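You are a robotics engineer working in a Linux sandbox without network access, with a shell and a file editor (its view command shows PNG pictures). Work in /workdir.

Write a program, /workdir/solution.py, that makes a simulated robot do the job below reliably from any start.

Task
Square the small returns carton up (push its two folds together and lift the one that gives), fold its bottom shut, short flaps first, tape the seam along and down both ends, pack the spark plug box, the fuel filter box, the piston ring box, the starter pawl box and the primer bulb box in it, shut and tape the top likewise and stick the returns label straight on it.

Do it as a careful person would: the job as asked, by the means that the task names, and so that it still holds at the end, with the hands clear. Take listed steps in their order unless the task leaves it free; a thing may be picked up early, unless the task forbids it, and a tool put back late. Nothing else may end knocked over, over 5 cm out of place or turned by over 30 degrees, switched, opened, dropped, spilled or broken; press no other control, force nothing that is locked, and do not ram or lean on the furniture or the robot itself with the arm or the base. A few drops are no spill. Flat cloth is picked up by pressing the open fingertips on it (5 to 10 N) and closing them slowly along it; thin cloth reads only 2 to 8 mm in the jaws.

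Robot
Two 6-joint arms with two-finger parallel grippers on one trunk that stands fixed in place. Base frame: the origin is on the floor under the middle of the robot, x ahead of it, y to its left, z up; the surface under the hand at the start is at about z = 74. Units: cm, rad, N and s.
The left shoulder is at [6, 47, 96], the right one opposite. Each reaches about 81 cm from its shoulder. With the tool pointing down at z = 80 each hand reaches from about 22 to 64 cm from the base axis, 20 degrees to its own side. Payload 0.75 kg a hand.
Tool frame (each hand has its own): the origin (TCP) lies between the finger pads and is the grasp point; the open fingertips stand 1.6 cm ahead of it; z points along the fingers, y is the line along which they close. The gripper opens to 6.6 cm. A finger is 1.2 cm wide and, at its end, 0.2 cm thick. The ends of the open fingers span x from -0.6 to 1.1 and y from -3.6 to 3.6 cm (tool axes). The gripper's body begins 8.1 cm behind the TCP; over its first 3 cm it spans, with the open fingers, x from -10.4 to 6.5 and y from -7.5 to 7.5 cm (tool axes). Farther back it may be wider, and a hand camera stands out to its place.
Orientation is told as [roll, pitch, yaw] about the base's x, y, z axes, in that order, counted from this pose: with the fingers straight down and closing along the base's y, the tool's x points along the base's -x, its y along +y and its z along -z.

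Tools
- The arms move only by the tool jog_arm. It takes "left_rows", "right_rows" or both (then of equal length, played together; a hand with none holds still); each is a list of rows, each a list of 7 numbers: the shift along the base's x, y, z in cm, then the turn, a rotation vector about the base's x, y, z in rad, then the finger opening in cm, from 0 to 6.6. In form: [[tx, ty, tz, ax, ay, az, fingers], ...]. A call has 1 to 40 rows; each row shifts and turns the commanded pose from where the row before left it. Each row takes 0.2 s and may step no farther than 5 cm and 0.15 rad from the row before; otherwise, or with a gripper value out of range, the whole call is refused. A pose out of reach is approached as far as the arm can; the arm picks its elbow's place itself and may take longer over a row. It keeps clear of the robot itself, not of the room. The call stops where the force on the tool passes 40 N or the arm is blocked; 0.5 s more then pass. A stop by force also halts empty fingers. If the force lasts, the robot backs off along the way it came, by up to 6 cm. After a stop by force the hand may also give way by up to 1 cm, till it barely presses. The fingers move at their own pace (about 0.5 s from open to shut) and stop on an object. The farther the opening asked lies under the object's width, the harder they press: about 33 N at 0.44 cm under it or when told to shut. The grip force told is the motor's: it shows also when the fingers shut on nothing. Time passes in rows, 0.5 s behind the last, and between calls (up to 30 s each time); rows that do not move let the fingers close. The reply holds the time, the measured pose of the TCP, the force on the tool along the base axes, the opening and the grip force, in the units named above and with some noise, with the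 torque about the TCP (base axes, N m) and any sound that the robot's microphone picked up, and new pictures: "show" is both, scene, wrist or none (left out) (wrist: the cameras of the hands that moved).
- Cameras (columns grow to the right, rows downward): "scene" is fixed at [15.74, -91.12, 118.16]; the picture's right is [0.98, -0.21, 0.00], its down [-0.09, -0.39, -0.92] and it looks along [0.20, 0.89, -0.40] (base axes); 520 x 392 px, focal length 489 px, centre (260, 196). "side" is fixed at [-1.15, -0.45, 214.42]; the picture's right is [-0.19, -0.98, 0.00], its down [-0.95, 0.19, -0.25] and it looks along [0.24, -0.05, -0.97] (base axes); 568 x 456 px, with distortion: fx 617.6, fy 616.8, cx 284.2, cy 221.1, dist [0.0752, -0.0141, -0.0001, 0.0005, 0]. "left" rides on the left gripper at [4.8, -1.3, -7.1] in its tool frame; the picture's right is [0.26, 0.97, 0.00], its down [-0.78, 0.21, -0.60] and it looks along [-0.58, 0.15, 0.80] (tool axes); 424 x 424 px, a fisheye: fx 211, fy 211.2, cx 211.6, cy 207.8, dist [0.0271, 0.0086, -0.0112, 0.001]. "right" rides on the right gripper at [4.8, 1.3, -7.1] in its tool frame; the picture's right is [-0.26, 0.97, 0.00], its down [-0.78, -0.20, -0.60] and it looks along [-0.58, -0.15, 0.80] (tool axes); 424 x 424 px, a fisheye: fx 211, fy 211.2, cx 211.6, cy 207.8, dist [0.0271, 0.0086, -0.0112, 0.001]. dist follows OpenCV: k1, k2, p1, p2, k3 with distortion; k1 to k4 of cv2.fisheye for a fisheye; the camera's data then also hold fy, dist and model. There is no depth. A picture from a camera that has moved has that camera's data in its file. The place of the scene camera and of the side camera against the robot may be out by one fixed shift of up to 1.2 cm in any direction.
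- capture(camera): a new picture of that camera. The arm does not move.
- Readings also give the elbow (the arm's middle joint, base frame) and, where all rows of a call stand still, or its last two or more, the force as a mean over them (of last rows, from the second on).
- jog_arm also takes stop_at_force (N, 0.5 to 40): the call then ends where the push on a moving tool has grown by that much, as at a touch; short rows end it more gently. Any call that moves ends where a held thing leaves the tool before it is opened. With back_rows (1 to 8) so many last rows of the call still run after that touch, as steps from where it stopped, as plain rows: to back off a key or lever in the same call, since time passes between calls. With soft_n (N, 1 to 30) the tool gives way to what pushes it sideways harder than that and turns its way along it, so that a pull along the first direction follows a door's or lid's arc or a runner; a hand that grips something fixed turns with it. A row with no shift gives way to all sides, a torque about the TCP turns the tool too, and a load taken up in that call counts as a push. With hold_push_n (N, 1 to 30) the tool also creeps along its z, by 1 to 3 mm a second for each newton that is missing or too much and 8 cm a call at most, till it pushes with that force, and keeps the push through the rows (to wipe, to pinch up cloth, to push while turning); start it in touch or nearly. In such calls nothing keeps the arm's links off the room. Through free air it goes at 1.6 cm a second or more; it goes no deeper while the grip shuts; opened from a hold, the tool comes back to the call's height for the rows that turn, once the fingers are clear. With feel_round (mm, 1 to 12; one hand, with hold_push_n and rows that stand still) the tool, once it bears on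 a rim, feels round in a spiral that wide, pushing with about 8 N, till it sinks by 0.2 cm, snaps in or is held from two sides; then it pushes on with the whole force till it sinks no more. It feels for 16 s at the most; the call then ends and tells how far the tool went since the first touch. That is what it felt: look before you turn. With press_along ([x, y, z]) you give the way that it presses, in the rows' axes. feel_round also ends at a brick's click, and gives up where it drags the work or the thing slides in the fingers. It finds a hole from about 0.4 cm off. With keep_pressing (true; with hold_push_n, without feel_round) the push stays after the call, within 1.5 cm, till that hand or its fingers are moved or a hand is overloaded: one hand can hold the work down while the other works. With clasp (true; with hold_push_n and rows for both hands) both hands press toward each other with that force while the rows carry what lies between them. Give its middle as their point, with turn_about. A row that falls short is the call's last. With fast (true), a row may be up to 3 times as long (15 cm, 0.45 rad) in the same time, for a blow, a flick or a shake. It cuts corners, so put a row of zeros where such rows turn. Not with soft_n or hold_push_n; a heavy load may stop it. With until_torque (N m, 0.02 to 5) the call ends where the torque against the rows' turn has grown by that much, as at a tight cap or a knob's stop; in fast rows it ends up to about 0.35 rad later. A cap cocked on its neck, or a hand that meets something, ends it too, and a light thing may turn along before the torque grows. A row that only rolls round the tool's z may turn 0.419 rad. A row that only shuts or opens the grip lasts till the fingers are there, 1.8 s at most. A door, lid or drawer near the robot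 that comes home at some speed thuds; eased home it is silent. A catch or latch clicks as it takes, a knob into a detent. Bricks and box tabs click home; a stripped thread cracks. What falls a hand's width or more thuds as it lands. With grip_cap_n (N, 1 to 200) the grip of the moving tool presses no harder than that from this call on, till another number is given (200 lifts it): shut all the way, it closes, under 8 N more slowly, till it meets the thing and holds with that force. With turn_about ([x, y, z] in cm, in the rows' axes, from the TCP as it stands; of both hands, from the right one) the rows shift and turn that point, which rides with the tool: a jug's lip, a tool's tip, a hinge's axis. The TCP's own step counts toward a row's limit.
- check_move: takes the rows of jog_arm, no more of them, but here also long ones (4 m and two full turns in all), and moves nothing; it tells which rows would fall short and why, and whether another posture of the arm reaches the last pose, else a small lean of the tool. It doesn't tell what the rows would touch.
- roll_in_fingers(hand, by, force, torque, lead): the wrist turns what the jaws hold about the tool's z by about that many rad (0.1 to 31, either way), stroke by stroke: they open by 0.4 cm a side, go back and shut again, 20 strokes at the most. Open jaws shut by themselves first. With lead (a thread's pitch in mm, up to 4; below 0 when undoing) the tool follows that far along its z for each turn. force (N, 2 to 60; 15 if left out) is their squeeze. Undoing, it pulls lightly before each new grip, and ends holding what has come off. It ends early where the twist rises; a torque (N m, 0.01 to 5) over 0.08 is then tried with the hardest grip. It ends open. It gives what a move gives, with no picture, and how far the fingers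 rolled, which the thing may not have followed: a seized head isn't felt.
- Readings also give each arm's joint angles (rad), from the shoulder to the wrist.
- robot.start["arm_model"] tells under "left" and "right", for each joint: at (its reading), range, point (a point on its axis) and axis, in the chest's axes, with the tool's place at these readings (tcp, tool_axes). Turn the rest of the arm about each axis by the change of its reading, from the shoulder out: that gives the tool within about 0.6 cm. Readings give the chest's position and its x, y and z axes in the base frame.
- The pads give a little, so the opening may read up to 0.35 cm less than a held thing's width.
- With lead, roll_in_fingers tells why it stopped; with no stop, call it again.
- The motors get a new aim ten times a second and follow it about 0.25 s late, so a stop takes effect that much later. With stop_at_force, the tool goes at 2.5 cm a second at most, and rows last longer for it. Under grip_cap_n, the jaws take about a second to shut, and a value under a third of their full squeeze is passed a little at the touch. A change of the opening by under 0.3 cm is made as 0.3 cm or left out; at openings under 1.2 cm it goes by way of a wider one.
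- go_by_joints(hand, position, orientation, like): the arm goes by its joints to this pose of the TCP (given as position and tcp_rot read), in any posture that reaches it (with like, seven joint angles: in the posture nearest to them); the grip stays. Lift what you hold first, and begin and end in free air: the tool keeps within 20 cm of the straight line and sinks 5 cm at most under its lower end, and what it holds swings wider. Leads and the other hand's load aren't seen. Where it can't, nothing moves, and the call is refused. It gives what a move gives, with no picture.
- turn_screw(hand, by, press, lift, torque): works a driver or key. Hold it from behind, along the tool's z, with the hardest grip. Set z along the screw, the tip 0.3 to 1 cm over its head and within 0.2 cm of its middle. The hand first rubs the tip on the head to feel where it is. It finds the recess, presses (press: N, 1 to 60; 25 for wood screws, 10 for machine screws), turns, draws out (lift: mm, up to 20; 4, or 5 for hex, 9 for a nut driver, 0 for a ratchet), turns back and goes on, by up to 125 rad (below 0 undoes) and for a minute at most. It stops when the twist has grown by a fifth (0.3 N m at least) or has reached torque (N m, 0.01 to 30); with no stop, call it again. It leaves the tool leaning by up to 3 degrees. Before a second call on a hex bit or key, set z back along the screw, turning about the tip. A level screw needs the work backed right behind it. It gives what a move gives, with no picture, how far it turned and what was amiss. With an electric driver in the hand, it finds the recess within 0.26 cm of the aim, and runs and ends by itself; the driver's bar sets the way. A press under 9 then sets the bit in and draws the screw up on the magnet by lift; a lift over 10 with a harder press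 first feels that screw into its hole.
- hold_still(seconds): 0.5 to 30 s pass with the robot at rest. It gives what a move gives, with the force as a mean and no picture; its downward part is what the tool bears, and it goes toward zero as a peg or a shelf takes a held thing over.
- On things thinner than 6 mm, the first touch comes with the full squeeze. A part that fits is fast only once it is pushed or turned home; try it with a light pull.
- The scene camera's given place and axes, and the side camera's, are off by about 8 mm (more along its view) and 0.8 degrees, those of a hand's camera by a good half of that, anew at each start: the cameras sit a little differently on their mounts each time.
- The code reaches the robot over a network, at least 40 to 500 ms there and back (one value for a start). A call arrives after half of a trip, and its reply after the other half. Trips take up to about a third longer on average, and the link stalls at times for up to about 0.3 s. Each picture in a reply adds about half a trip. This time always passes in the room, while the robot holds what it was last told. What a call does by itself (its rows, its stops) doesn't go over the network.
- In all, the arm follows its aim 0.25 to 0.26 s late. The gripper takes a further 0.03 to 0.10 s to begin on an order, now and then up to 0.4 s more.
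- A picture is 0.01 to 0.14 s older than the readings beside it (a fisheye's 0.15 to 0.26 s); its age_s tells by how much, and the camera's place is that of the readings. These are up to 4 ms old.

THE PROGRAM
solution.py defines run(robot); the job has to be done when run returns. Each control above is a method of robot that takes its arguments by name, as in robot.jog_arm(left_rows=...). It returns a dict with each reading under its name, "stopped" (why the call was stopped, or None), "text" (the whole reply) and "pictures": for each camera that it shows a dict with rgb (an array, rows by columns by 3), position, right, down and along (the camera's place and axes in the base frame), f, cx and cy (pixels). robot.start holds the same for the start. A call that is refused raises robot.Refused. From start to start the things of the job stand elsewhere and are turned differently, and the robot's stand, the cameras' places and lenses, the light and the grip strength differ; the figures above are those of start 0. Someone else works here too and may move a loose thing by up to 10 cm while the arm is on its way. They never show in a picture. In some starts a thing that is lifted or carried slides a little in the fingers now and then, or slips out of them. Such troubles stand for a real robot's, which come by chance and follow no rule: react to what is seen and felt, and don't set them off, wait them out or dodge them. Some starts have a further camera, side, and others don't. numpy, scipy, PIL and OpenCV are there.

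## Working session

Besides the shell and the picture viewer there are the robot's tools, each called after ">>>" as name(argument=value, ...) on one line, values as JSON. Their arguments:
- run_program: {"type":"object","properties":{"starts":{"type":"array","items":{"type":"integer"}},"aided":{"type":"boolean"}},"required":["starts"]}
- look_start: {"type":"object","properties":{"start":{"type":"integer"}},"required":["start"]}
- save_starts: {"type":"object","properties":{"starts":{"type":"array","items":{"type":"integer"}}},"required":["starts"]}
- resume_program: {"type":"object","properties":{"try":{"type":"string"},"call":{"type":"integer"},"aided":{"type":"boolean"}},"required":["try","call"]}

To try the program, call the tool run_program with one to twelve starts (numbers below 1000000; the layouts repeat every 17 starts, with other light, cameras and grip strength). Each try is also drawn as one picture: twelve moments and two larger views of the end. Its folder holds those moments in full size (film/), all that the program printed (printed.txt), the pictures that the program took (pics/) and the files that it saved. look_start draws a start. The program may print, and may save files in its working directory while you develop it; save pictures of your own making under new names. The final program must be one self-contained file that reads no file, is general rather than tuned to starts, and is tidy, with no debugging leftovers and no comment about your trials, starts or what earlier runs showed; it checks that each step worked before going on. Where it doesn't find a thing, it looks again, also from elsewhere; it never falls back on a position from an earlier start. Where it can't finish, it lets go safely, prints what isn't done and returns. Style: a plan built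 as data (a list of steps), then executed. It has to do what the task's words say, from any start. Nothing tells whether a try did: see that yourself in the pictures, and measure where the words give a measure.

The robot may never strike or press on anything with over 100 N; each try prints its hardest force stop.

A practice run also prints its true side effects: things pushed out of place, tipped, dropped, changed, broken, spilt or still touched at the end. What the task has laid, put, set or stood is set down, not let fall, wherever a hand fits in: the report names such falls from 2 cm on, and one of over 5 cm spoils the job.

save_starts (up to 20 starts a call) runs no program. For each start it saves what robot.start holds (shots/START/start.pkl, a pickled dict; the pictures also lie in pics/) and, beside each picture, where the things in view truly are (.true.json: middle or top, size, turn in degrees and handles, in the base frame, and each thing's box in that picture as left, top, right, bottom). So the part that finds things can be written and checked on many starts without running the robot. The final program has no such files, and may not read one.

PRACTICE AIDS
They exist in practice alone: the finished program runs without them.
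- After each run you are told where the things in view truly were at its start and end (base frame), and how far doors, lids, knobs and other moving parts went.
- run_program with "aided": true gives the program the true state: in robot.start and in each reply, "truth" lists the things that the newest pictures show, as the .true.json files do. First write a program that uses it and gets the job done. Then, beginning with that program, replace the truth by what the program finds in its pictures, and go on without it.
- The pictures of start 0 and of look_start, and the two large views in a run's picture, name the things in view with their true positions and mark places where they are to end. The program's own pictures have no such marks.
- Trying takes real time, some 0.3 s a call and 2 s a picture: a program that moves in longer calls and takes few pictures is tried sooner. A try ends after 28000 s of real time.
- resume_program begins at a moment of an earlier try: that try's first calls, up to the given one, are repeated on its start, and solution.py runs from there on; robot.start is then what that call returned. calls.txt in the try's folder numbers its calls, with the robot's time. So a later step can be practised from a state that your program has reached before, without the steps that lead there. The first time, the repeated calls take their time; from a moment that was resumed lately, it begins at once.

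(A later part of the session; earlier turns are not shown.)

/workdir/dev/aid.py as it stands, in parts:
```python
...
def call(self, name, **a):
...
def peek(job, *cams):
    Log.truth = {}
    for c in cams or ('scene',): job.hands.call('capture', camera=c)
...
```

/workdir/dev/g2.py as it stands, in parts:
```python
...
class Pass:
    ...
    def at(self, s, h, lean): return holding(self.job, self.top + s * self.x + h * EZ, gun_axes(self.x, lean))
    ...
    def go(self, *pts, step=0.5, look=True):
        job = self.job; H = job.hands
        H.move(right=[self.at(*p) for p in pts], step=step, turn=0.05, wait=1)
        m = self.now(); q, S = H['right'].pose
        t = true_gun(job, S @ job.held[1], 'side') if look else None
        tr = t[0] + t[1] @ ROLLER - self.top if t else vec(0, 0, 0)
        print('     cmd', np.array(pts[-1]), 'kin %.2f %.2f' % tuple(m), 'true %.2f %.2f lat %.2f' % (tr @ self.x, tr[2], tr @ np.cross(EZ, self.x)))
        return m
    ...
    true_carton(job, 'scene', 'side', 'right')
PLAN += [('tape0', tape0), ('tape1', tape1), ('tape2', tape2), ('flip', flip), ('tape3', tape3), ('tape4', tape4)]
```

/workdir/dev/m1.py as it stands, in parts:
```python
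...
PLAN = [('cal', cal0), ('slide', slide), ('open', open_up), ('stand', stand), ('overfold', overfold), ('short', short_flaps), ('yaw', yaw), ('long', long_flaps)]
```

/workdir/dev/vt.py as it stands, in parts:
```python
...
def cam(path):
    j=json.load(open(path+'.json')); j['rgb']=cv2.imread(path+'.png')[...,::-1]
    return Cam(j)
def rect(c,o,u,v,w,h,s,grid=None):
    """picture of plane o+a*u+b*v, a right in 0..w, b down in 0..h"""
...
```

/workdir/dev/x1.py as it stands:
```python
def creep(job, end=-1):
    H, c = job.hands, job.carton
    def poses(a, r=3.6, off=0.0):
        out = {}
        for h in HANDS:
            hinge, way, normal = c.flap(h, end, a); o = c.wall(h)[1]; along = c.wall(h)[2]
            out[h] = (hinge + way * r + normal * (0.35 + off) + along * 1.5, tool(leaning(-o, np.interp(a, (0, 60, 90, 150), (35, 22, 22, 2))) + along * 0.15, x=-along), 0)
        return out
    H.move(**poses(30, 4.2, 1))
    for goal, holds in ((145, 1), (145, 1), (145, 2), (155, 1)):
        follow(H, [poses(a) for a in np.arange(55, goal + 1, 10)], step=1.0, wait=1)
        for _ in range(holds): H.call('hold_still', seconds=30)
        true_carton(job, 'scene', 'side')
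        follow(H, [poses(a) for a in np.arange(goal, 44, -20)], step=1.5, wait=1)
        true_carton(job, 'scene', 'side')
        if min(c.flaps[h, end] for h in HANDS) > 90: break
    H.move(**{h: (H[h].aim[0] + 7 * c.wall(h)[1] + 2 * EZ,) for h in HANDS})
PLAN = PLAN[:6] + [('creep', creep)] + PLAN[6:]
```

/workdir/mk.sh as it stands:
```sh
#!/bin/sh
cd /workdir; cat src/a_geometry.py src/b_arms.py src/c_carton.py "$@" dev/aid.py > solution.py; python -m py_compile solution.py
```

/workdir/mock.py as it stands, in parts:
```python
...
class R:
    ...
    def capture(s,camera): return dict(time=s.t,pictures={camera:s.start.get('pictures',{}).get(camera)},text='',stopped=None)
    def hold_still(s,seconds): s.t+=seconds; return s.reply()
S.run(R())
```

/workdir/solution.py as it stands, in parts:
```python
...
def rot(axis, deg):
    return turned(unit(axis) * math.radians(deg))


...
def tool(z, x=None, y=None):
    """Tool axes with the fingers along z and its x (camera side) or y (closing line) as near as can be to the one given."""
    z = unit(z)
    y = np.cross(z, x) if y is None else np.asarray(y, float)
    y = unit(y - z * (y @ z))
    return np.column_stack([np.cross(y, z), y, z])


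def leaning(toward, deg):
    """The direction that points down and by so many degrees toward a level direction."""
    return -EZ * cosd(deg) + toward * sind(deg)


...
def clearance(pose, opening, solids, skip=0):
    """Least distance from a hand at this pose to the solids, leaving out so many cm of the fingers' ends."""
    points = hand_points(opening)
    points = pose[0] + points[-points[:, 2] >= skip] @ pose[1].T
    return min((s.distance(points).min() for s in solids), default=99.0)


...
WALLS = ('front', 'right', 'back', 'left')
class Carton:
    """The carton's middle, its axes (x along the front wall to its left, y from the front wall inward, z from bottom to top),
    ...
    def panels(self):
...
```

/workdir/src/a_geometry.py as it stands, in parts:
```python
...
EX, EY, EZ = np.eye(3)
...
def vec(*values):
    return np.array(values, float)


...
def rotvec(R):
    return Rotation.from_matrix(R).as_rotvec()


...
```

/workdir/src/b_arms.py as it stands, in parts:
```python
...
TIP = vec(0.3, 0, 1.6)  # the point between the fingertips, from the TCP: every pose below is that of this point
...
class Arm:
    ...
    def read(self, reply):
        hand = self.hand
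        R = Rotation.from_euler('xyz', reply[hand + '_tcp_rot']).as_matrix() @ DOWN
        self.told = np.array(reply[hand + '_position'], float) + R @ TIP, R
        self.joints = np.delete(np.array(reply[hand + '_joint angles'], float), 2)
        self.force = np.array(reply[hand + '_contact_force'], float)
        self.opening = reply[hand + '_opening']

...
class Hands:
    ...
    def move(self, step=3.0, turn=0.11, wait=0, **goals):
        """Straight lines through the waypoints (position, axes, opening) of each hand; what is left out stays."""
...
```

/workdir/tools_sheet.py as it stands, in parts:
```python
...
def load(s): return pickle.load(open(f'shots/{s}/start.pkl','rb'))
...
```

View /workdir/view/a.png

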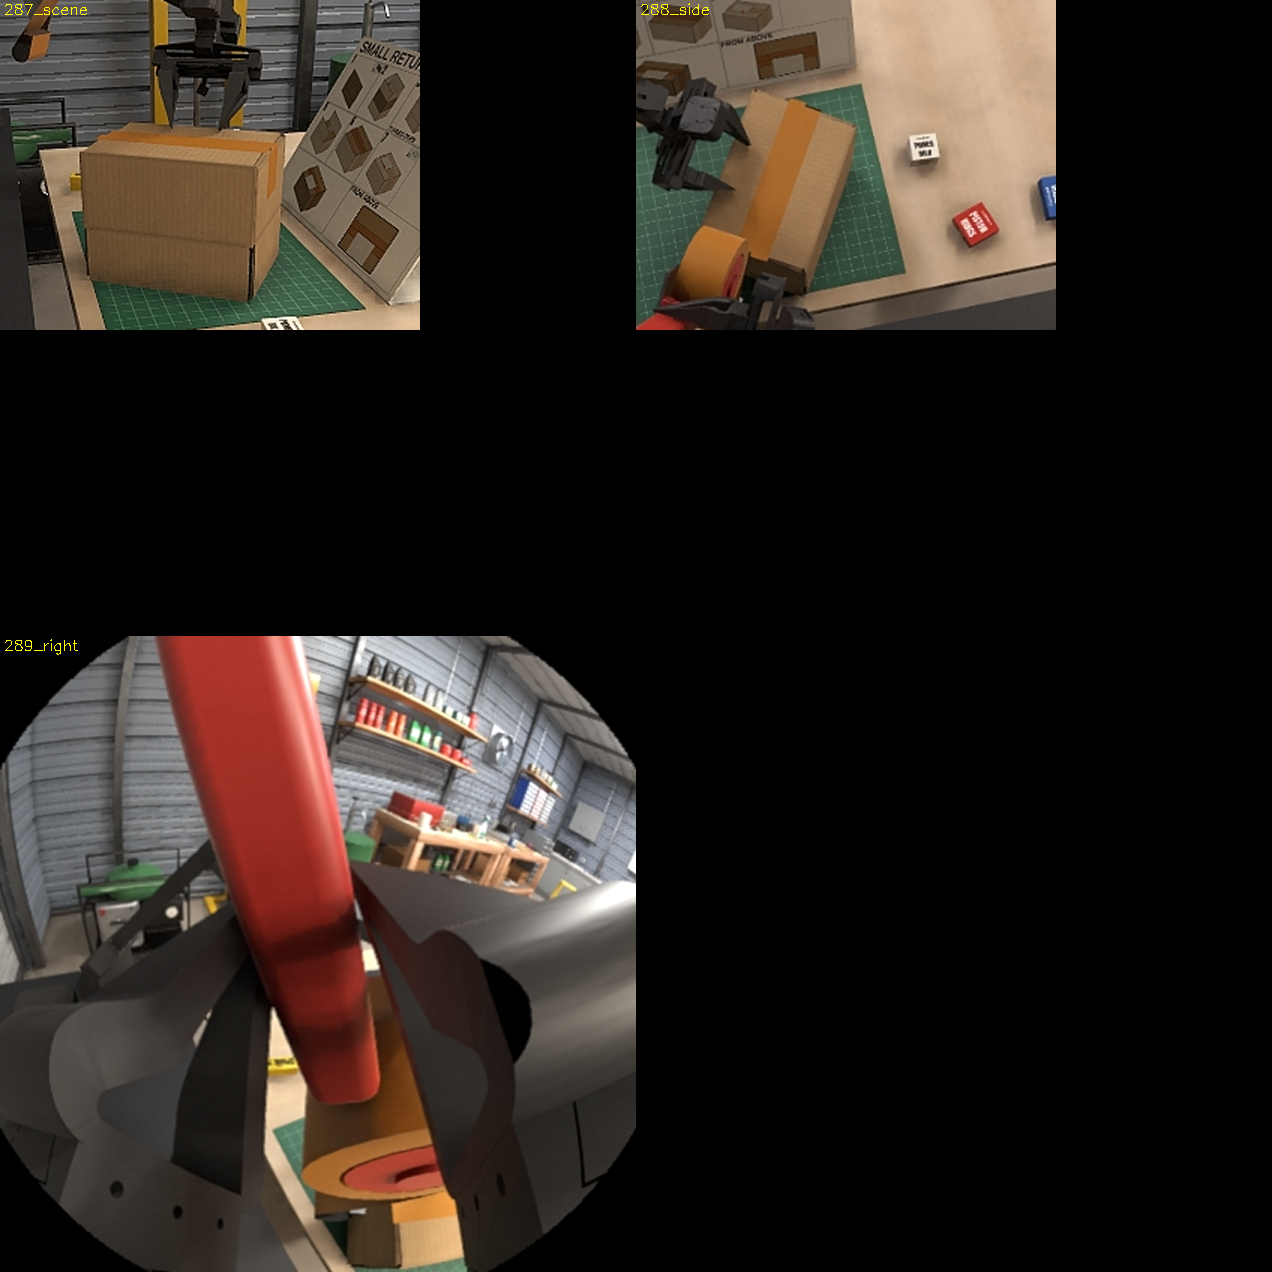

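```bash
cd /workdir
python - <<'EOF'
s=open('dev/g2.py').read()
s=s.replace("PLAN += [","""def farlook(job):
    H = job.hands; P = Pass(job)
    H.move(right=P.at(18, 5, 75), step=2, turn=0.06)
    for z, lean in ((-5, 75), (-12.4, 75), (-12.4, 68), (-12.4, 62)):
        a = H['right'].aim; b = P.at(12.5, z, lean)
        r = H.call('check_move', right_rows=[[*((b[0] - b[1] @ TIP) - (a[0] - a[1] @ TIP)), *rotvec(b[1] @ a[1].T), 0]])
        print(z, lean, b[0], r['text'][:300])
    H.move(right=P.at(16, -2, 75), step=2, turn=0.06, wait=1); peek(job, 'right', 'scene')
    m = P.go((13, -1.5, 76))
    for s in (10.5, 9.7, 8.9, 8.1): m = P.go((s, -1.5, 76))
    for h in (-3.5, -6): m = P.go((8.1, h, 76))
    P.go((16, -5, 76)); P.go((16, 8, 40), step=2); peek(job, 'right', 'scene')
PLAN += [""").replace("('tape4', tape4)]","('tape4', tape4), ('farlook', farlook)]")
open('dev/g2.py','w').write(s)
s=open('mock.py').read()
s=s.replace("    def hold_still","    def check_move(s,**k): return dict(text='',stopped=None)\n    def hold_still")
open('mock.py','w').write(s)
EOF
./mk.sh dev/m1.py dev/x1.py dev/g1.py dev/g2.py && python mock.py tape4 | grep -E 'WARN|FAIL|=='
```

```text
== farlook
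```

>>> resume_program(try="028_start0", call=252, aided=true)

```text
start 0: the program ran to its end; ended at 476 s after 29 calls; force stops 0; side effects: rt carton back bottom is still touched; rt gun is still touched; picture: runs/029_start0/film.png
truly, at the start (base frame, cm): spark plug box middle [31.5, 33.1, 75.3], turned 164.0 degrees; small returns carton inside top [40.7, 3.6, 82.0], turned -96.0 degrees; fuel filter box middle [41.8, 29.2, 75.7], turned -172.0 degrees; piston ring box middle [31.1, -32.0, 75.0], turned -162.0 degrees; starter pawl box middle [32.7, -45.3, 75.2], turned -3.0 degrees; primer bulb box middle [44.4, -26.8, 75.6], turned -94.0 degrees; returns label middle [57.4, 33.2, 81.5], turned -53.0 degrees; small returns carton left bottom flap middle [37.0, 7.5, 75.0], turned to 0.0 degrees (shut 90.0, open 0.0); small returns carton back bottom flap middle [34.8, -10.9, 75.3], turned to 0.0 degrees (shut 90.0, open 0.0); small returns carton left wall middle [45.4, 6.7, 75.0], turned to 2.0 degrees (shut 90.0, open 0.0); small returns carton right bottom flap middle [34.8, -14.4, 74.6], turned to -0.0 degrees (shut 90.0, open 0.0); small returns carton front bottom flap middle [36.2, 4.0, 74.4], turned to 0.0 degrees (shut 90.0, open 0.0); small returns carton back wall middle [43.6, -11.8, 75.3], turned to 178.0 degrees (shut 90.0, open 0.0); small returns carton right wall middle [43.3, -15.3, 74.6], turned to 2.0 degrees (shut 90.0, open 0.0); small returns carton left top flap middle [53.9, 5.8, 75.0], turned to 0.0 degrees (shut 90.0, open 0.0); label feeder middle [59.5, 34.8, 77.7], turned -53.0 degrees
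truly, at the end (base frame, cm): small returns carton middle [35.8, -10.1, 86.8], turned -29.0 degrees; spark plug box middle [31.5, 33.1, 75.3], turned 164.0 degrees; small returns carton inside top [39.5, -3.4, 91.3], turned -29.0 degrees; fuel filter box middle [41.8, 29.2, 75.7], turned -172.0 degrees; piston ring box middle [31.1, -32.0, 75.0], turned -162.0 degrees; starter pawl box middle [32.7, -45.3, 75.2], turned -3.0 degrees; primer bulb box middle [44.4, -26.8, 75.6], turned -94.0 degrees; returns label middle [57.4, 33.2, 81.5], turned -53.0 degrees; small returns carton back bottom flap middle [42.0, -0.3, 91.9], turned to 90.3 degrees (shut 90.0, open 0.0); small returns carton back wall middle [43.8, 3.0, 86.8], turned to 92.6 degrees (shut 90.0, open 0.0); small returns carton left bottom flap middle [33.3, -0.2, 91.3], turned to 93.3 degrees (shut 90.0, open 0.0); red tape gun middle [19.6, 8.6, 114.6], turned -35.0 degrees; small returns carton front bottom flap middle [37.7, -6.8, 91.9], turned to 90.2 degrees (shut 90.0, open 0.0); small returns carton right bottom flap middle [46.4, -7.0, 91.5], turned to 90.0 degrees (shut 90.0, open 0.0); small returns carton left wall middle [30.0, 1.8, 86.8], turned to 87.4 degrees (shut 90.0, open 0.0); small returns carton right wall middle [49.6, -8.9, 86.8], turned to 87.4 degrees (shut 90.0, open 0.0)
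truly, parts that move: small returns carton left bottom flap turns from 90 (shut) to 0 (open) degrees: 0 at the start, 0 to 93.5 on the way, 93.3 at the end; small returns carton back bottom flap turns from 90 (shut) to 0 (open) degrees: 0 at the start, 0 to 90.3 on the way, 90.3 at the end; small returns carton left wall turns from 90 (shut) to 0 (open) degrees: 2 at the start, 2 to 87.5 on the way, 87.4 at the end; small returns carton right bottom flap turns from 90 (shut) to 0 (open) degrees: -0 at the start, -0 to 90 on the way, 90 at the end; small returns carton front bottom flap turns from 90 (shut) to 0 (open) degrees: 0 at the start, 0 to 90.3 on the way, 90.2 at the end; small returns carton back wall turns from 90 (shut) to 0 (open) degrees: 178 at the start, 92.6 to 178 on the way, 92.6 at the end; small returns carton right wall turns from 90 (shut) to 0 (open) degrees: 2 at the start, 2 to 87.4 on the way, 87.4 at the end; small returns carton left top flap turns from 90 (shut) to 0 (open) degrees: 0 at the start, 0 to 0 on the way, -0 at the end
resumed after tape4 00450.90_42_2_92_18_11_123.pkl 00450.90_42_2_92_18_11_123
#253 r[  6.9  18.8 106.9] e[-0.1  0.2  0.3] r2 F[ 1 -6 -3] o2.21  
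-5 75 [11.7 15.9 96.6] every row is in reach
-12.4 75 [11.7 15.9 89.2] right hand would fall short: row 1 (row 1: the arm would meet the robot's body; short by 1.1 cm and 0.0 rad; no clear posture reaches the last pose from here; it does with the tool turned by [-0.227, 0.122, 0.07] rad about the base axes)
-12.4 68 [12.9 15.2 91.7] every row is in reach
-12.4 62 [14.  14.5 93.7] every row is in reach
#258 r[ 8.7 17.8 99.7] e[0.  0.1 0.1] r2 F[ 0  2 -2] o2.21  
#261 r[11.1 16.3 99.6] e[-0.1  0.1 -0.1] r2 F[-1  6 -6] o2.21  
     cmd [13.  -1.5 76. ] kin 13.34 -2.18 true 15.29 -2.98 lat 0.37
#263 r[13.2 15.1 99.7] e[-0.1  0.1 -0. ] r2 F[ 0  6 -6] o2.21  
     cmd [10.5 -1.5 76. ] kin 10.91 -2.04 true 12.88 -2.88 lat 0.45
#265 r[13.5 14.8 99.8] e[-0.5  0.2  0. ] r3 F[-3  6 -7] o2.21  
     cmd [ 9.7 -1.5 76. ] kin 10.56 -2.22 true 12.56 -3.00 lat 0.44
#267 r[ 13.5  14.6 100. ] e[-1.1  0.4  0.3] r4 F[-4  8 -7] o2.22  heard: rip
     cmd [ 8.9 -1.5 76. ] kin 10.53 -2.26 true 12.57 -3.13 lat 0.48
#269 r[ 14.1  14.1 100.1] e[-1.2  0.4  0.3] r4 F[-5  8 -6] o2.24  
     cmd [ 8.1 -1.5 76. ] kin 9.81 -2.30 true 11.90 -3.34 lat 0.60
#271 r[14.2 14.  98.1] e[-1.1  0.3  0.4] r4 F[-5  4 -2] o2.24  heard: rip
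     cmd [ 8.1 -3.5 76. ] kin 9.68 -4.19 true 12.02 -5.48 lat 0.63
#273 r[14.2 14.  95.7] e[-1.1  0.2  0.5] r4 F[-5  2 -1] o2.24  
     cmd [ 8.1 -6.  76. ] kin 9.60 -6.63 true 11.76 -7.74 lat 0.64
#275 r[ 8.5 18.  96.4] e[-0.1  0.2  0.2] r2 F[ 1 -6 -3] o2.25  
     cmd [16 -5 76] kin 16.47 -5.49 true 18.74 -6.74 lat 0.54
#277 r[ 16.7  13.4 120.1] e[-0.   0.4  0.3] r1 F[ 1  1 -6] o2.25  heard: snap
     cmd [16  8 40] kin 16.69 7.99 true 19.43 7.79 lat 0.34
== farlook: call 281 t476
```

```bash
cd /workdir && python mont.py 29 1.7 2 '*right' '*scene:60,0,484,392'
```

```text
(1442, 1442, 3)
```

View /workdir/view/a.png

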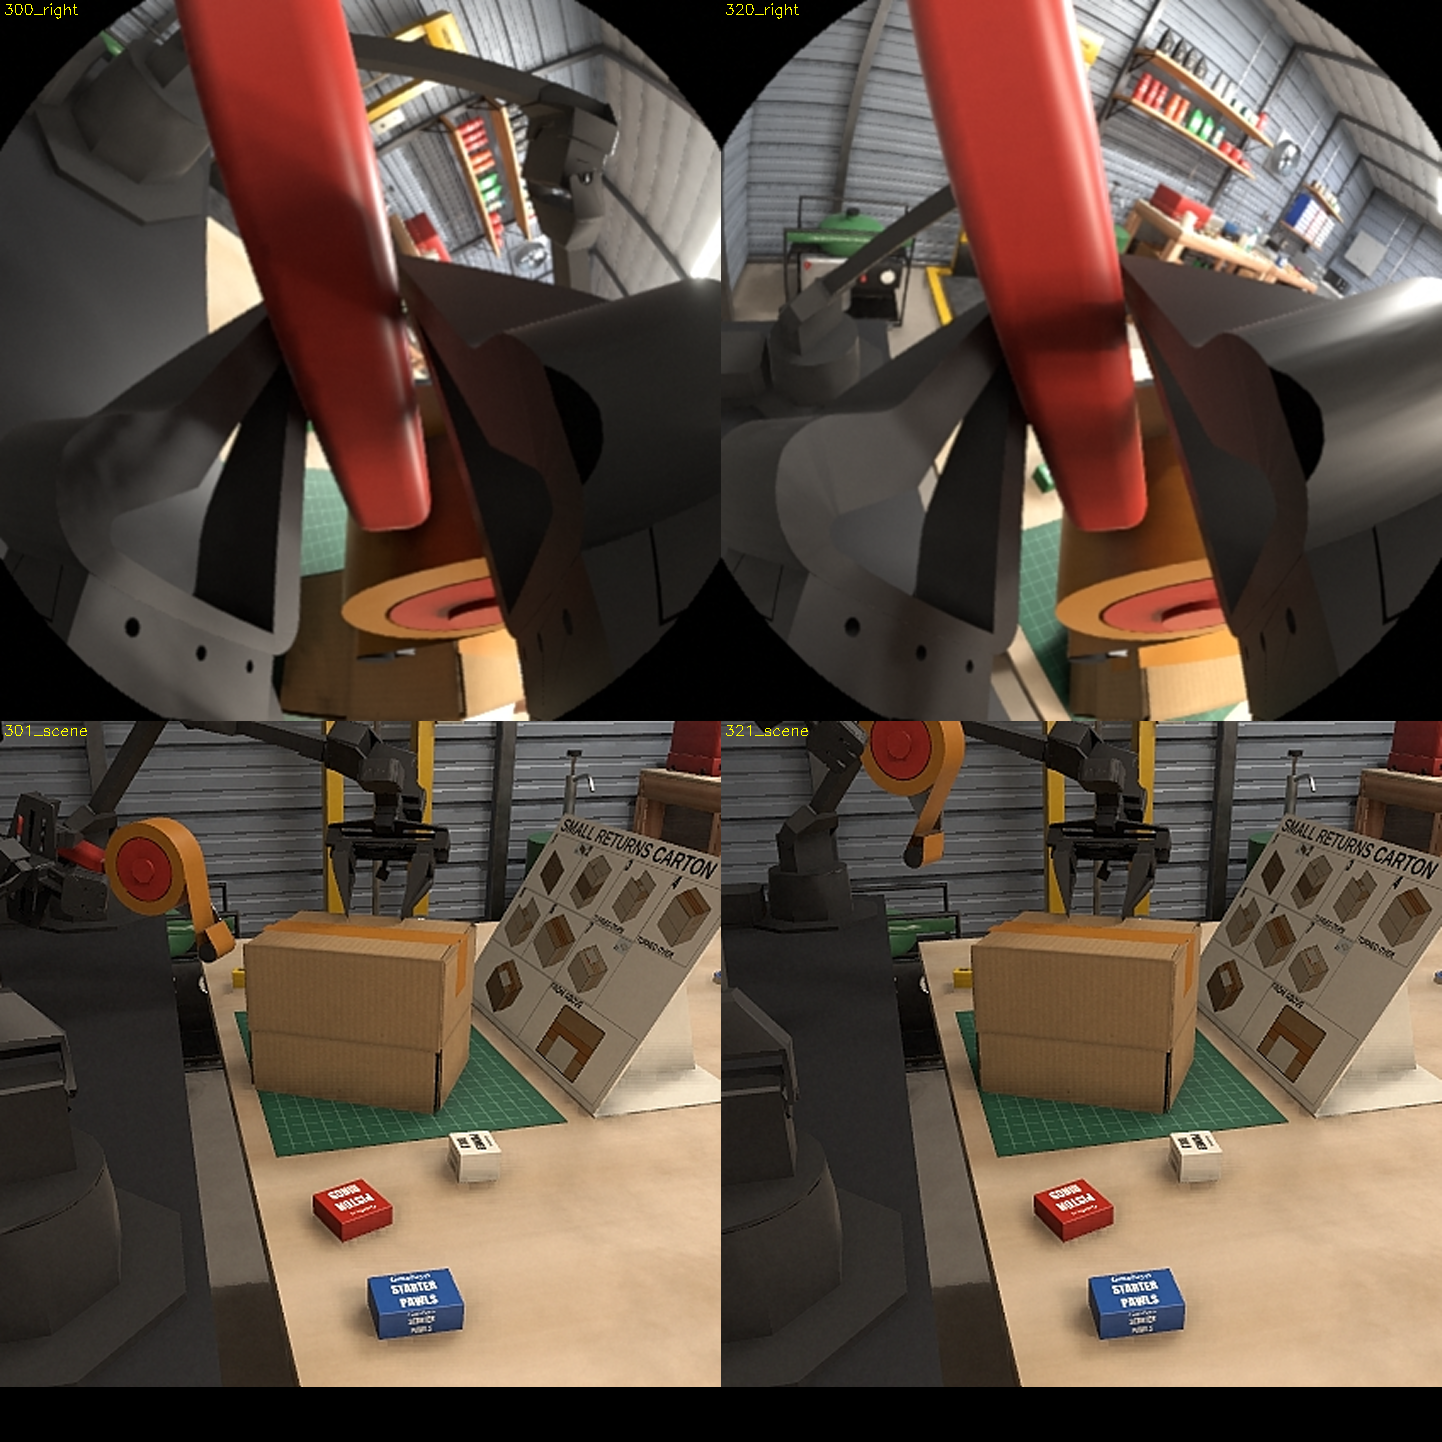

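```bash
cd /workdir
cat dev/vt.py; cat dev/matfit.py; sed -n 1,80p dev/base.py; python - <<'EOF'
import json,glob
T=json.load(open('/workdir/shots/0/pics/000_side.true.json'))
T=T if isinstance(T,list) else T.get('things',T)
for t in T:
    if 'label' in t['name'] or 'box' in t['name'] or 'goal' in t['name']: print(t)
EOF
```

```text
import sys,json; sys.path.insert(0,'/workdir/dev')
from base import *
def cam(path):
    j=json.load(open(path+'.json')); j['rgb']=cv2.imread(path+'.png')[...,::-1]
    return Cam(j)
def rect(c,o,u,v,w,h,s,grid=None):
    """picture of plane o+a*u+b*v, a right in 0..w, b down in 0..h"""
    a,b=np.meshgrid(np.arange(int(w*s))/s,np.arange(int(h*s))/s)
    P=np.asarray(o,float)+a[...,None]*np.asarray(u,float)+b[...,None]*np.asarray(v,float)
    px=c.project(P).astype(np.float32)
    im=cv2.remap(np.ascontiguousarray(c.rgb[...,::-1]),px[...,0],px[...,1],cv2.INTER_CUBIC)
    if grid:
        for i in range(0,int(w)+1,grid):
            for j in range(0,int(h)+1,grid): cv2.circle(im,(int(i*s),int(j*s)),1,(255,255,0),-1)
    return im
import sys,glob,copy,time; sys.path.insert(0,'/workdir/dev')
from vt import *
from scipy.optimize import least_squares, minimize
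def sample(img,px):
    px=px.astype(np.float32); sh=px.shape[:-1]; px=px.reshape(-1,1,2)
    out=[cv2.remap(img,px[i:i+30000,:,0],px[i:i+30000,:,1],cv2.INTER_LINEAR,borderValue=0) for i in range(0,len(px),30000)]
    return np.concatenate(out).reshape(sh+img.shape[2:])
def moved(c,x):
    d=copy.copy(c); d.R=Rot.from_rotvec(x[:3]).as_matrix()@c.R; d.p=c.p+x[3:6]; return d
def classes(c):
    im=cv2.GaussianBlur(c.rgb.astype(np.float32),(0,0),0.8)
    r,g,b=im[...,0],im[...,1],im[...,2]
    gr=(g-r)/(g+r+10)
    green=((gr>0.07)&(g>40)&(g>b*0.95)).astype(np.float32)
    warm=((gr<-0.02)&(r>90)).astype(np.float32)
    return green,warm,gr
def coarse(c,mat,covered):
    green,warm,gr=classes(c)
    X,Y=np.meshgrid(np.arange(-19.25,20,1.5),np.arange(-24.75,25,1.5))
    P=np.stack([X.ravel()+mat[0],Y.ravel()+mat[1],np.full(X.size,74.2)],1)
    ins=(abs(X.ravel())<16)&(abs(Y.ravel())<21)&~covered(P)
    sgn=np.where(ins,1.0,-1.0)
    x=np.zeros(6); sc=vec(.07,.07,.07,1,1,1)
    for s in (10,5,2.5,1.2):
        I=cv2.GaussianBlur(green-warm*0.5,(0,0),s)
        f=lambda u: -np.sum(sgn*sample(I,moved(c,u*sc).project(P)))+3*u@u
        u=minimize(f,x/sc,method='Powell',options=dict(xtol=0.02,ftol=1e-3)).x; x=u*sc
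    return x
def mat_marks(mat):
    P,T,K=[],[],[]
    for ax,(h,w) in enumerate(((16,21),(21,16))):
        for o in np.arange(-h,h+.1,2.0)+0:
            for t in np.arange(-w+2,w-1.9,2.0)+ (1 if True else 0):
                if t>w-2: continue
                p=np.zeros(3); p[ax]=o; p[1-ax]=t; n=np.zeros(3); n[ax]=1
                P.append(p+vec(*mat,74.2)); T.append(n*(np.sign(o) or 1)); K.append(abs(o)>h-.1)
    return np.array(P),np.array(T),np.array(K)
def fine(c,x,mat,covered,dbg=False):
    green,warm,gr=classes(c); lum=c.rgb.astype(np.float32)[...,:2].mean(2)
    P,N,K=mat_marks(mat); A=np.cross(EZ,N)
    gin=cv2.erode(cv2.morphologyEx(green,cv2.MORPH_CLOSE,np.ones((3,3))),np.ones((3,3)))
    for it,reach in enumerate((1.5,0.9,0.6,0.5)):
        d=moved(c,x); s=np.linspace(-reach,reach,21)
        G=P[:,None,None]+s[None,:,None,None]*N[:,None,None]+vec(-.45,-.15,.15,.45)[None,None,:,None]*A[:,None,None]
        px=d.project(G)
        L=sample(lum,px).mean(2); Gr=sample(gr,px).mean(2); ok=sample(gin,px).min((1,2))>0.9
        W=sample(warm,px).mean(2); Gm=sample(green,px).mean(2)
        ridge=L-L.mean(1,keepdims=True); step=-np.gradient(Gr,axis=1)
        step=np.gradient(L,axis=1)
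        resp=np.where(K[:,None],step,ridge)
        j=resp[:,1:-1].argmax(1)+1; i=np.arange(len(P))
        a,b,e=resp[i,j-1],resp[i,j],resp[i,j+1]
        off=s[j]+(s[1]-s[0])*np.clip(0.5*(a-e)/(a-2*b+e-1e-9),-1,1)
        good=np.where(K,(Gm[:,0]>.8)&(W[:,-1]>.8)&~covered(P+N*1.5)&~covered(P-N*1.5),ok&(b>3)&(it>0))
        Q=P+off[:,None]*N; q=d.project(Q); t=d.project(Q+0.1*A)-q; n=np.stack([-t[:,1],t[:,0]],1); n/=np.linalg.norm(n,axis=1,keepdims=True)+1e-9
        g=good
        res=lambda x: np.r_[np.sum((moved(c,x).project(P[g])-q[g])*n[g],1)/0.4,x/vec(.1,.1,.1,1.5,1.5,1.5)]
        r=least_squares(res,x,loss='soft_l1',x_scale=vec(.01,.01,.01,.3,.3,.3)); x=r.x
    C=np.linalg.inv(r.jac.T@r.jac)
    return x,(g&K).sum(),(g&~K).sum(),np.median(abs(r.fun[:-6]))*0.4,np.sqrt(np.diag(C)),C
if __name__=='__main__':
    mat=vec(41.3,0.6)
    def covered(P):
        q=P-vec(44.33,-4.3,0); a=q@hdir(-5.7); n=q@hdir(84.3)
        return (abs(a)<12.7)&(abs(n)<18.7)
    fs=[f[:-4] for f in sorted(glob.glob('runs/008_start0/pics/0[123]*_*.png')) if f.split('/')[-1][:3]>='013']
    ims=[];out={}
    for f in fs:
        c=cam(f); t=time.time()
        x=coarse(c,mat,covered); x,ne,ng,med,sd,C=fine(c,x,mat,covered)
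        out[f]=(x,C,ne,ng,med)
        print(f[-9:],np.degrees(x[:3]).round(1),x[3:].round(1),ne,ng,'%.2f'%med,np.degrees(sd[:3]).round(1),sd[3:].round(1),'%.1f'%(time.time()-t))
        im=rect(moved(c,x),vec(62,32,74.2),-EY,-EX,62,46,5)
        cv2.rectangle(im,(int((32-mat[1]-21)*5),int((62-mat[0]-16)*5)),(int((32-mat[1]+21)*5),int((62-mat[0]+16)*5)),(0,0,255),1)
        cv2.putText(im,f.split('/')[-1],(3,14),0,0.5,(0,255,255),1); ims.append(im)
    ims+= [ims[0]*0]*2
    cv2.imwrite('view/a.png',np.vstack([np.hstack(ims[i:i+6]) for i in range(0,30,6)]))
    import pickle; pickle.dump(out,open('view/fit8.pkl','wb'))
import math
import numpy as np
import cv2
from scipy.spatial.transform import Rotation as Rot

TABLE = 74.0
R0 = np.diag([-1.0, 1.0, -1.0])
EX, EY, EZ = np.eye(3)


def vec(*a):
    return np.array(a, float)


def unit(v):
    v = np.asarray(v, float)
    return v / np.linalg.norm(v)


def rot(axis, deg):
    return Rot.from_rotvec(unit(axis) * math.radians(deg)).as_matrix()


def rotvec(R):
    return Rot.from_matrix(R).as_rotvec()


def frame(z, y=None, x=None):
    """Tool axes with the fingers along z, closing as nearly as possible along y (or with x given)."""
    z = unit(z)
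    if y is None:
        y = np.cross(z, x)
    y = unit(np.asarray(y, float) - z * np.dot(y, z))
    return np.column_stack([np.cross(y, z), y, z])


class Cam:
    def __init__(self, pic):
        self.rgb = pic.get('rgb')
        self.p = np.array(pic['position'], float)
        R = np.column_stack([pic['right'], pic['down'], pic['along']]).astype(float)
        u, _, vt = np.linalg.svd(R)
        self.R = u @ vt
        self.f = vec(pic['f'], pic.get('fy', pic['f']))
        self.c = vec(pic['cx'], pic['cy'])
        self.model = pic.get('model', 'pinhole')
        self.dist = np.array(pic.get('dist', [0] * 5), float)

    def project(self, P):
        P = np.asarray(P, float)
        q = (P - self.p) @ self.R
        x, y, z = q[..., 0], q[..., 1], q[..., 2]
        k = self.dist
        if self.model == 'fisheye':
            r = np.hypot(x, y) + 1e-9
            t = np.arctan2(r, z)
            t2 = t * t
            s = t * (1 + t2 * (k[0] + t2 * (k[1] + t2 * (k[2] + t2 * k[3])))) / r
            s = np.where(t < 1.4, s, 1e3)
            u, v = x * s, y * s
        else:
            z = np.maximum(z, 1e-3)
            x, y = x / z, y / z
            r2 = np.minimum(x * x + y * y, 2.0)
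            s = 1 + r2 * (k[0] + r2 * (k[1] + r2 * k[4]))
            u = x * s + 2 * k[2] * x * y + k[3] * (r2 + 2 * x * x)
            v = y * s + k[2] * (r2 + 2 * y * y) + 2 * k[3] * x * y
        return np.stack([u, v], -1) * self.f + self.c

    def rays(self, px):
        m = (np.asarray(px, float) - self.c) / self.f
        k = self.dist
        if self.model == 'fisheye':
            d = np.linalg.norm(m, axis=-1) + 1e-9
            t = d.copy()
            for _ in range(8):
                t2 = t * t
                t = d / (1 + t2 * (k[0] + t2 * (k[1] + t2 * (k[2] + t2 * k[3]))))
            q = np.concatenate([m * (np.sin(t) / d)[..., None], np.cos(t)[..., None]], -1)
        else:
{'name': 'spark plug box', 'centre': [31.5, 33.1, 75.3], 'size': [8.8, 2.6, 2.6], 'yaw': 164.0, 'tilt': 0, 'foot_top_z': [74.0, 76.6], 'box': [106, 243, 126, 285]}
{'name': 'fuel filter box', 'centre': [41.8, 29.2, 75.7], 'size': [7.5, 3.8, 3.4], 'yaw': -172.0, 'tilt': 0, 'foot_top_z': [74.0, 77.4], 'box': [115, 199, 140, 236]}
{'name': 'piston ring box', 'centre': [31.1, -32.0, 75.0], 'size': [5.2, 5.2, 2.0], 'yaw': -162.0, 'tilt': 0, 'foot_top_z': [74.0, 76.0]}
{'name': 'starter pawl box', 'centre': [32.7, -45.3, 75.2], 'size': [6.4, 4.2, 2.4], 'yaw': -3.0, 'tilt': 0, 'foot_top_z': [74.0, 76.4], 'box': [437, 176, 464, 207]}
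{'name': 'primer bulb box', 'centre': [44.4, -26.8, 75.6], 'size': [4.2, 4.0, 3.2], 'yaw': -94.0, 'tilt': 0, 'foot_top_z': [74.0, 77.2], 'box': [350, 149, 373, 171]}
{'name': 'returns label', 'centre': [57.4, 33.2, 81.5], 'size': [7.6, 11.4, 0.0], 'yaw': -53.0, 'tilt': 0, 'foot_top_z': [81.4, 81.6], 'box': [62, 121, 119, 157]}
{'name': 'label feeder', 'centre': [59.5, 34.8, 77.7], 'size': [12.0, 11.8, 7.5], 'yaw': -53.0, 'tilt': 0, 'foot_top_z': [74.0, 81.5], 'box': [48, 108, 126, 166]}
```

```bash
cd /workdir && cat > t16.py <<'EOF'
import sys,os; sys.path.insert(0,'/workdir/dev')
from vt import *
ims=[]
for n in range(17):
    f=f'shots/{n}/pics/000_side'
    if not os.path.exists(f+'.png'): f=f'shots/{n}/pics/000_scene'
    c=cam(f); im=rect(c,vec(80,56,75),-EY,-EX,112,68,4)
    for x in range(20,80,10):
        for y in range(-50,51,10): cv2.circle(im,((56-y)*4,(80-x)*4),1+(y==0 or x==40),(255,255,0),-1)
    cv2.putText(im,str(n),(3,16),0,0.6,(0,255,255),2); ims.append(im)
ims.append(ims[0]*0)
cv2.imwrite('view/a.png',np.vstack([np.hstack(ims[i:i+3]) for i in range(0,18,3)]))
EOF
python t16.py
```

```text
(no output)
```

View /workdir/view/a.png

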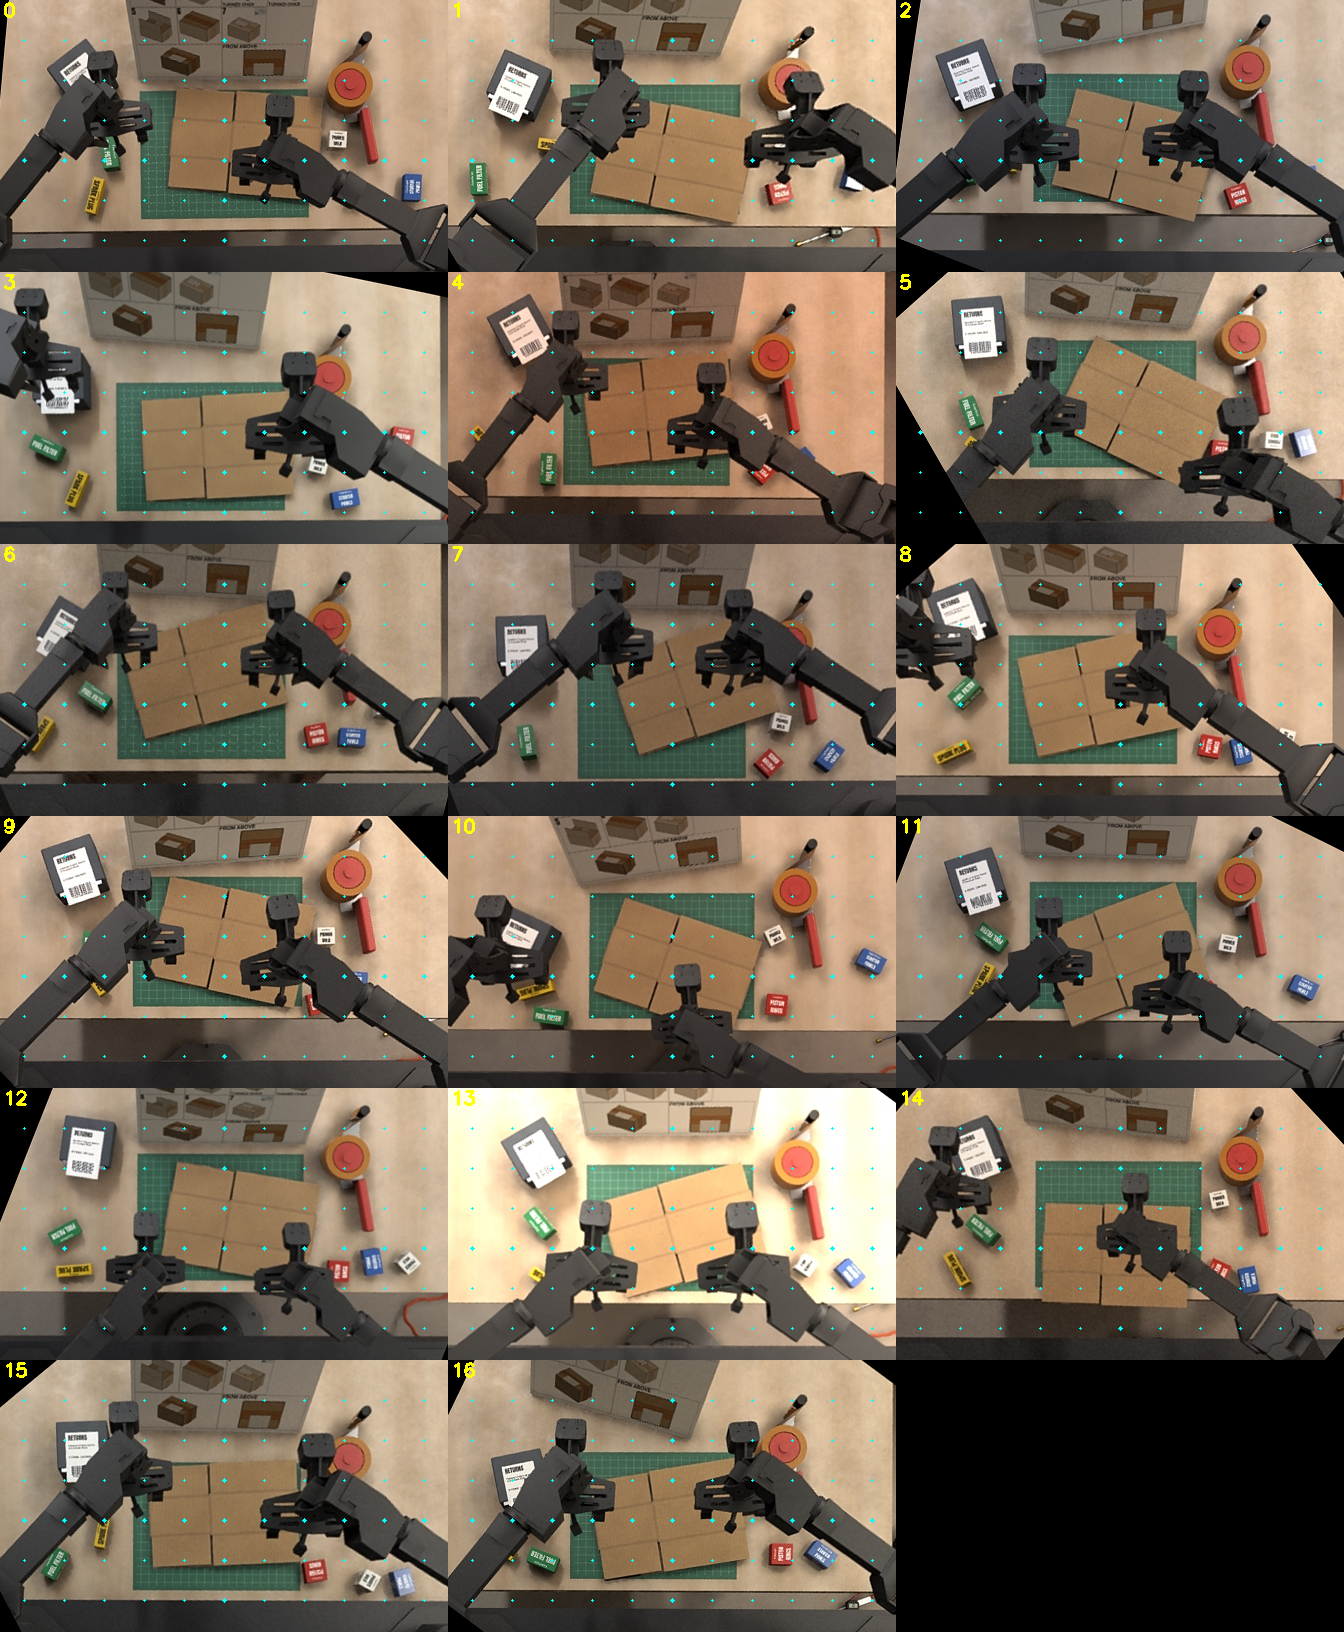

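```bash
cd /workdir
cat > t17.py <<'EOF'
from solution import *
import itertools
c=Carton(vec(0,0,79.4),np.eye(3))
for f in (0,-20,-35):
    for w in ('front','back'): c.flaps[w,1]=f
    for w in WALLS: c.flaps[w,-1]=90
    P=c.panels(); S=[v for k,v in P.items() if not (isinstance(k,tuple) and k[1]==-1)]
    print('flaps',f)
    for s,t,op in ((0,-3.5,5),(0,-4.5,5),(0,-2.5,5),(3.6,-3.5,5),(5.4,-4.2,6.2),(5.4,-3.5,5.2)):
        best=[]
        for b,g in itertools.product(range(0,36,3),range(0,28,3)):
            R=rot(EY,-g)@tool(leaning(-EY,b),x=EY)
            best.append((round(clearance((vec(s,t,76.0),R),op,S,0),2),b,g))
        best.sort(reverse=True); print('  ',s,t,op,best[:5])
EOF
python t17.py
```

```text
flaps 0
   0 -3.5 5 [(np.float64(0.7), 0, 12), (np.float64(0.7), 0, 9), (np.float64(0.7), 0, 6), (np.float64(0.7), 0, 3), (np.float64(0.7), 0, 0)]
   0 -4.5 5 [(np.float64(0.67), 21, 12), (np.float64(0.67), 21, 9), (np.float64(0.67), 21, 6), (np.float64(0.67), 21, 3), (np.float64(0.67), 21, 0)]
   0 -2.5 5 [(np.float64(0.65), 12, 12), (np.float64(0.65), 12, 9), (np.float64(0.65), 12, 6), (np.float64(0.65), 12, 3), (np.float64(0.65), 12, 0)]
   3.6 -3.5 5 [(np.float64(0.7), 0, 27), (np.float64(0.7), 0, 24), (np.float64(0.7), 0, 21), (np.float64(0.7), 0, 18), (np.float64(0.7), 0, 15)]
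   5.4 -4.2 6.2 [(np.float64(0.49), 3, 27), (np.float64(0.49), 3, 24), (np.float64(0.49), 3, 21), (np.float64(0.49), 3, 18), (np.float64(0.49), 3, 15)]
   5.4 -3.5 5.2 [(np.float64(0.7), 0, 27), (np.float64(0.7), 0, 24), (np.float64(0.7), 0, 21), (np.float64(0.7), 0, 18), (np.float64(0.63), 33, 27)]
flaps -20
   0 -3.5 5 [(np.float64(1.46), 24, 6), (np.float64(1.46), 24, 3), (np.float64(1.46), 24, 0), (np.float64(1.4), 24, 9), (np.float64(1.16), 27, 9)]
   0 -4.5 5 [(np.float64(1.89), 30, 6), (np.float64(1.89), 30, 3), (np.float64(1.89), 30, 0), (np.float64(1.52), 30, 9), (np.float64(1.45), 27, 0)]
   0 -2.5 5 [(np.float64(0.91), 18, 0), (np.float64(0.86), 18, 3), (np.float64(0.8), 18, 6), (np.float64(0.79), 21, 12), (np.float64(0.79), 21, 9)]
   3.6 -3.5 5 [(np.float64(1.31), 24, 12), (np.float64(1.21), 24, 15), (np.float64(1.16), 27, 24), (np.float64(1.16), 27, 21), (np.float64(1.16), 27, 18)]
   5.4 -4.2 6.2 [(np.float64(1.11), 27, 21), (np.float64(1.01), 30, 21), (np.float64(0.97), 27, 24), (np.float64(0.89), 30, 24), (np.float64(0.82), 27, 27)]
   5.4 -3.5 5.2 [(np.float64(1.16), 27, 24), (np.float64(1.12), 27, 27), (np.float64(1.12), 27, 21), (np.float64(0.97), 24, 21), (np.float64(0.83), 24, 24)]
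flaps -35
   0 -3.5 5 [(np.float64(1.79), 21, 6), (np.float64(1.79), 21, 3), (np.float64(1.79), 21, 0), (np.float64(1.54), 18, 0), (np.float64(1.46), 24, 9)]
   0 -4.5 5 [(np.float64(2.28), 24, 0), (np.float64(2.2), 24, 3), (np.float64(2.16), 27, 3), (np.float64(2.16), 27, 0), (np.float64(2.07), 27, 6)]
   0 -2.5 5 [(np.float64(1.51), 15, 0), (np.float64(1.48), 15, 3), (np.float64(1.38), 15, 6), (np.float64(1.25), 15, 9), (np.float64(1.13), 18, 9)]
   3.6 -3.5 5 [(np.float64(1.7), 21, 15), (np.float64(1.56), 21, 12), (np.float64(1.51), 21, 18), (np.float64(1.46), 24, 27), (np.float64(1.46), 24, 24)]
   5.4 -4.2 6.2 [(np.float64(1.76), 27, 27), (np.float64(1.64), 27, 24), (np.float64(1.59), 30, 27), (np.float64(1.52), 30, 24), (np.float64(1.35), 33, 24)]
   5.4 -3.5 5.2 [(np.float64(1.46), 24, 27), (np.float64(1.46), 24, 24), (np.float64(1.3), 21, 21), (np.float64(1.23), 24, 21), (np.float64(1.16), 27, 27)]
```

```bash
cd /workdir && cat > t18.py <<'EOF'
import sys,glob; sys.path.insert(0,'/workdir/dev')
from vt import *
def hd(a): return vec(math.cos(math.radians(a)),math.sin(math.radians(a)),0)
x=hd(149.5); n=hd(59.5); top=vec(39.1,-3.3,92.05)
row=[]
for f in sorted(glob.glob('runs/028_start0/pics/*scene.png'))[-1:]+sorted(glob.glob('runs/025_start0/pics/*scene.png'))[-1:]+sorted(glob.glob('runs/024_start0/pics/*scene.png'))[-1:]:
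    row.append(rect(cam(f[:-4]),top-11.35*x-9*n+2*EZ,n,-EZ,18,14,24,1))
r1=np.hstack(row); row=[]
for f in sorted(glob.glob('runs/028_start0/pics/*side.png'))[-1:]+sorted(glob.glob('runs/026_start0/pics/*side.png'))[-1:]:
    row.append(rect(cam(f[:-4]),top-13.5*x+6*n,x,-n,27,12,24,1))
r2=np.hstack(row)
cv2.imwrite('view/a.png',np.vstack([r1,r2]))
EOF
python t18.py
```

```text
(no output)
```

View /workdir/view/a.png

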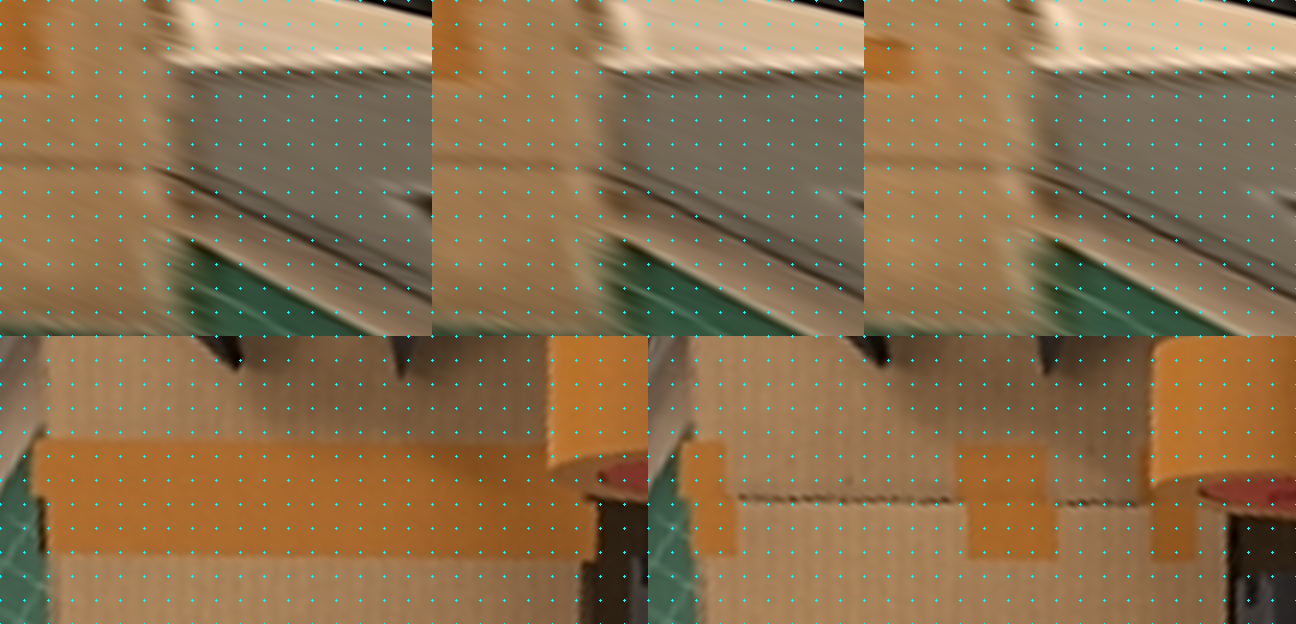

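```bash
cd /workdir && python mont.py 28 10 3 '*scene@-1:305,105,350,185' /workdir/runs/025_start0/pics/238_scene:305,105,350,185 /workdir/runs/024_start0/pics/226_scene:305,105,350,185
```

```text
(800, 1350, 3)
```

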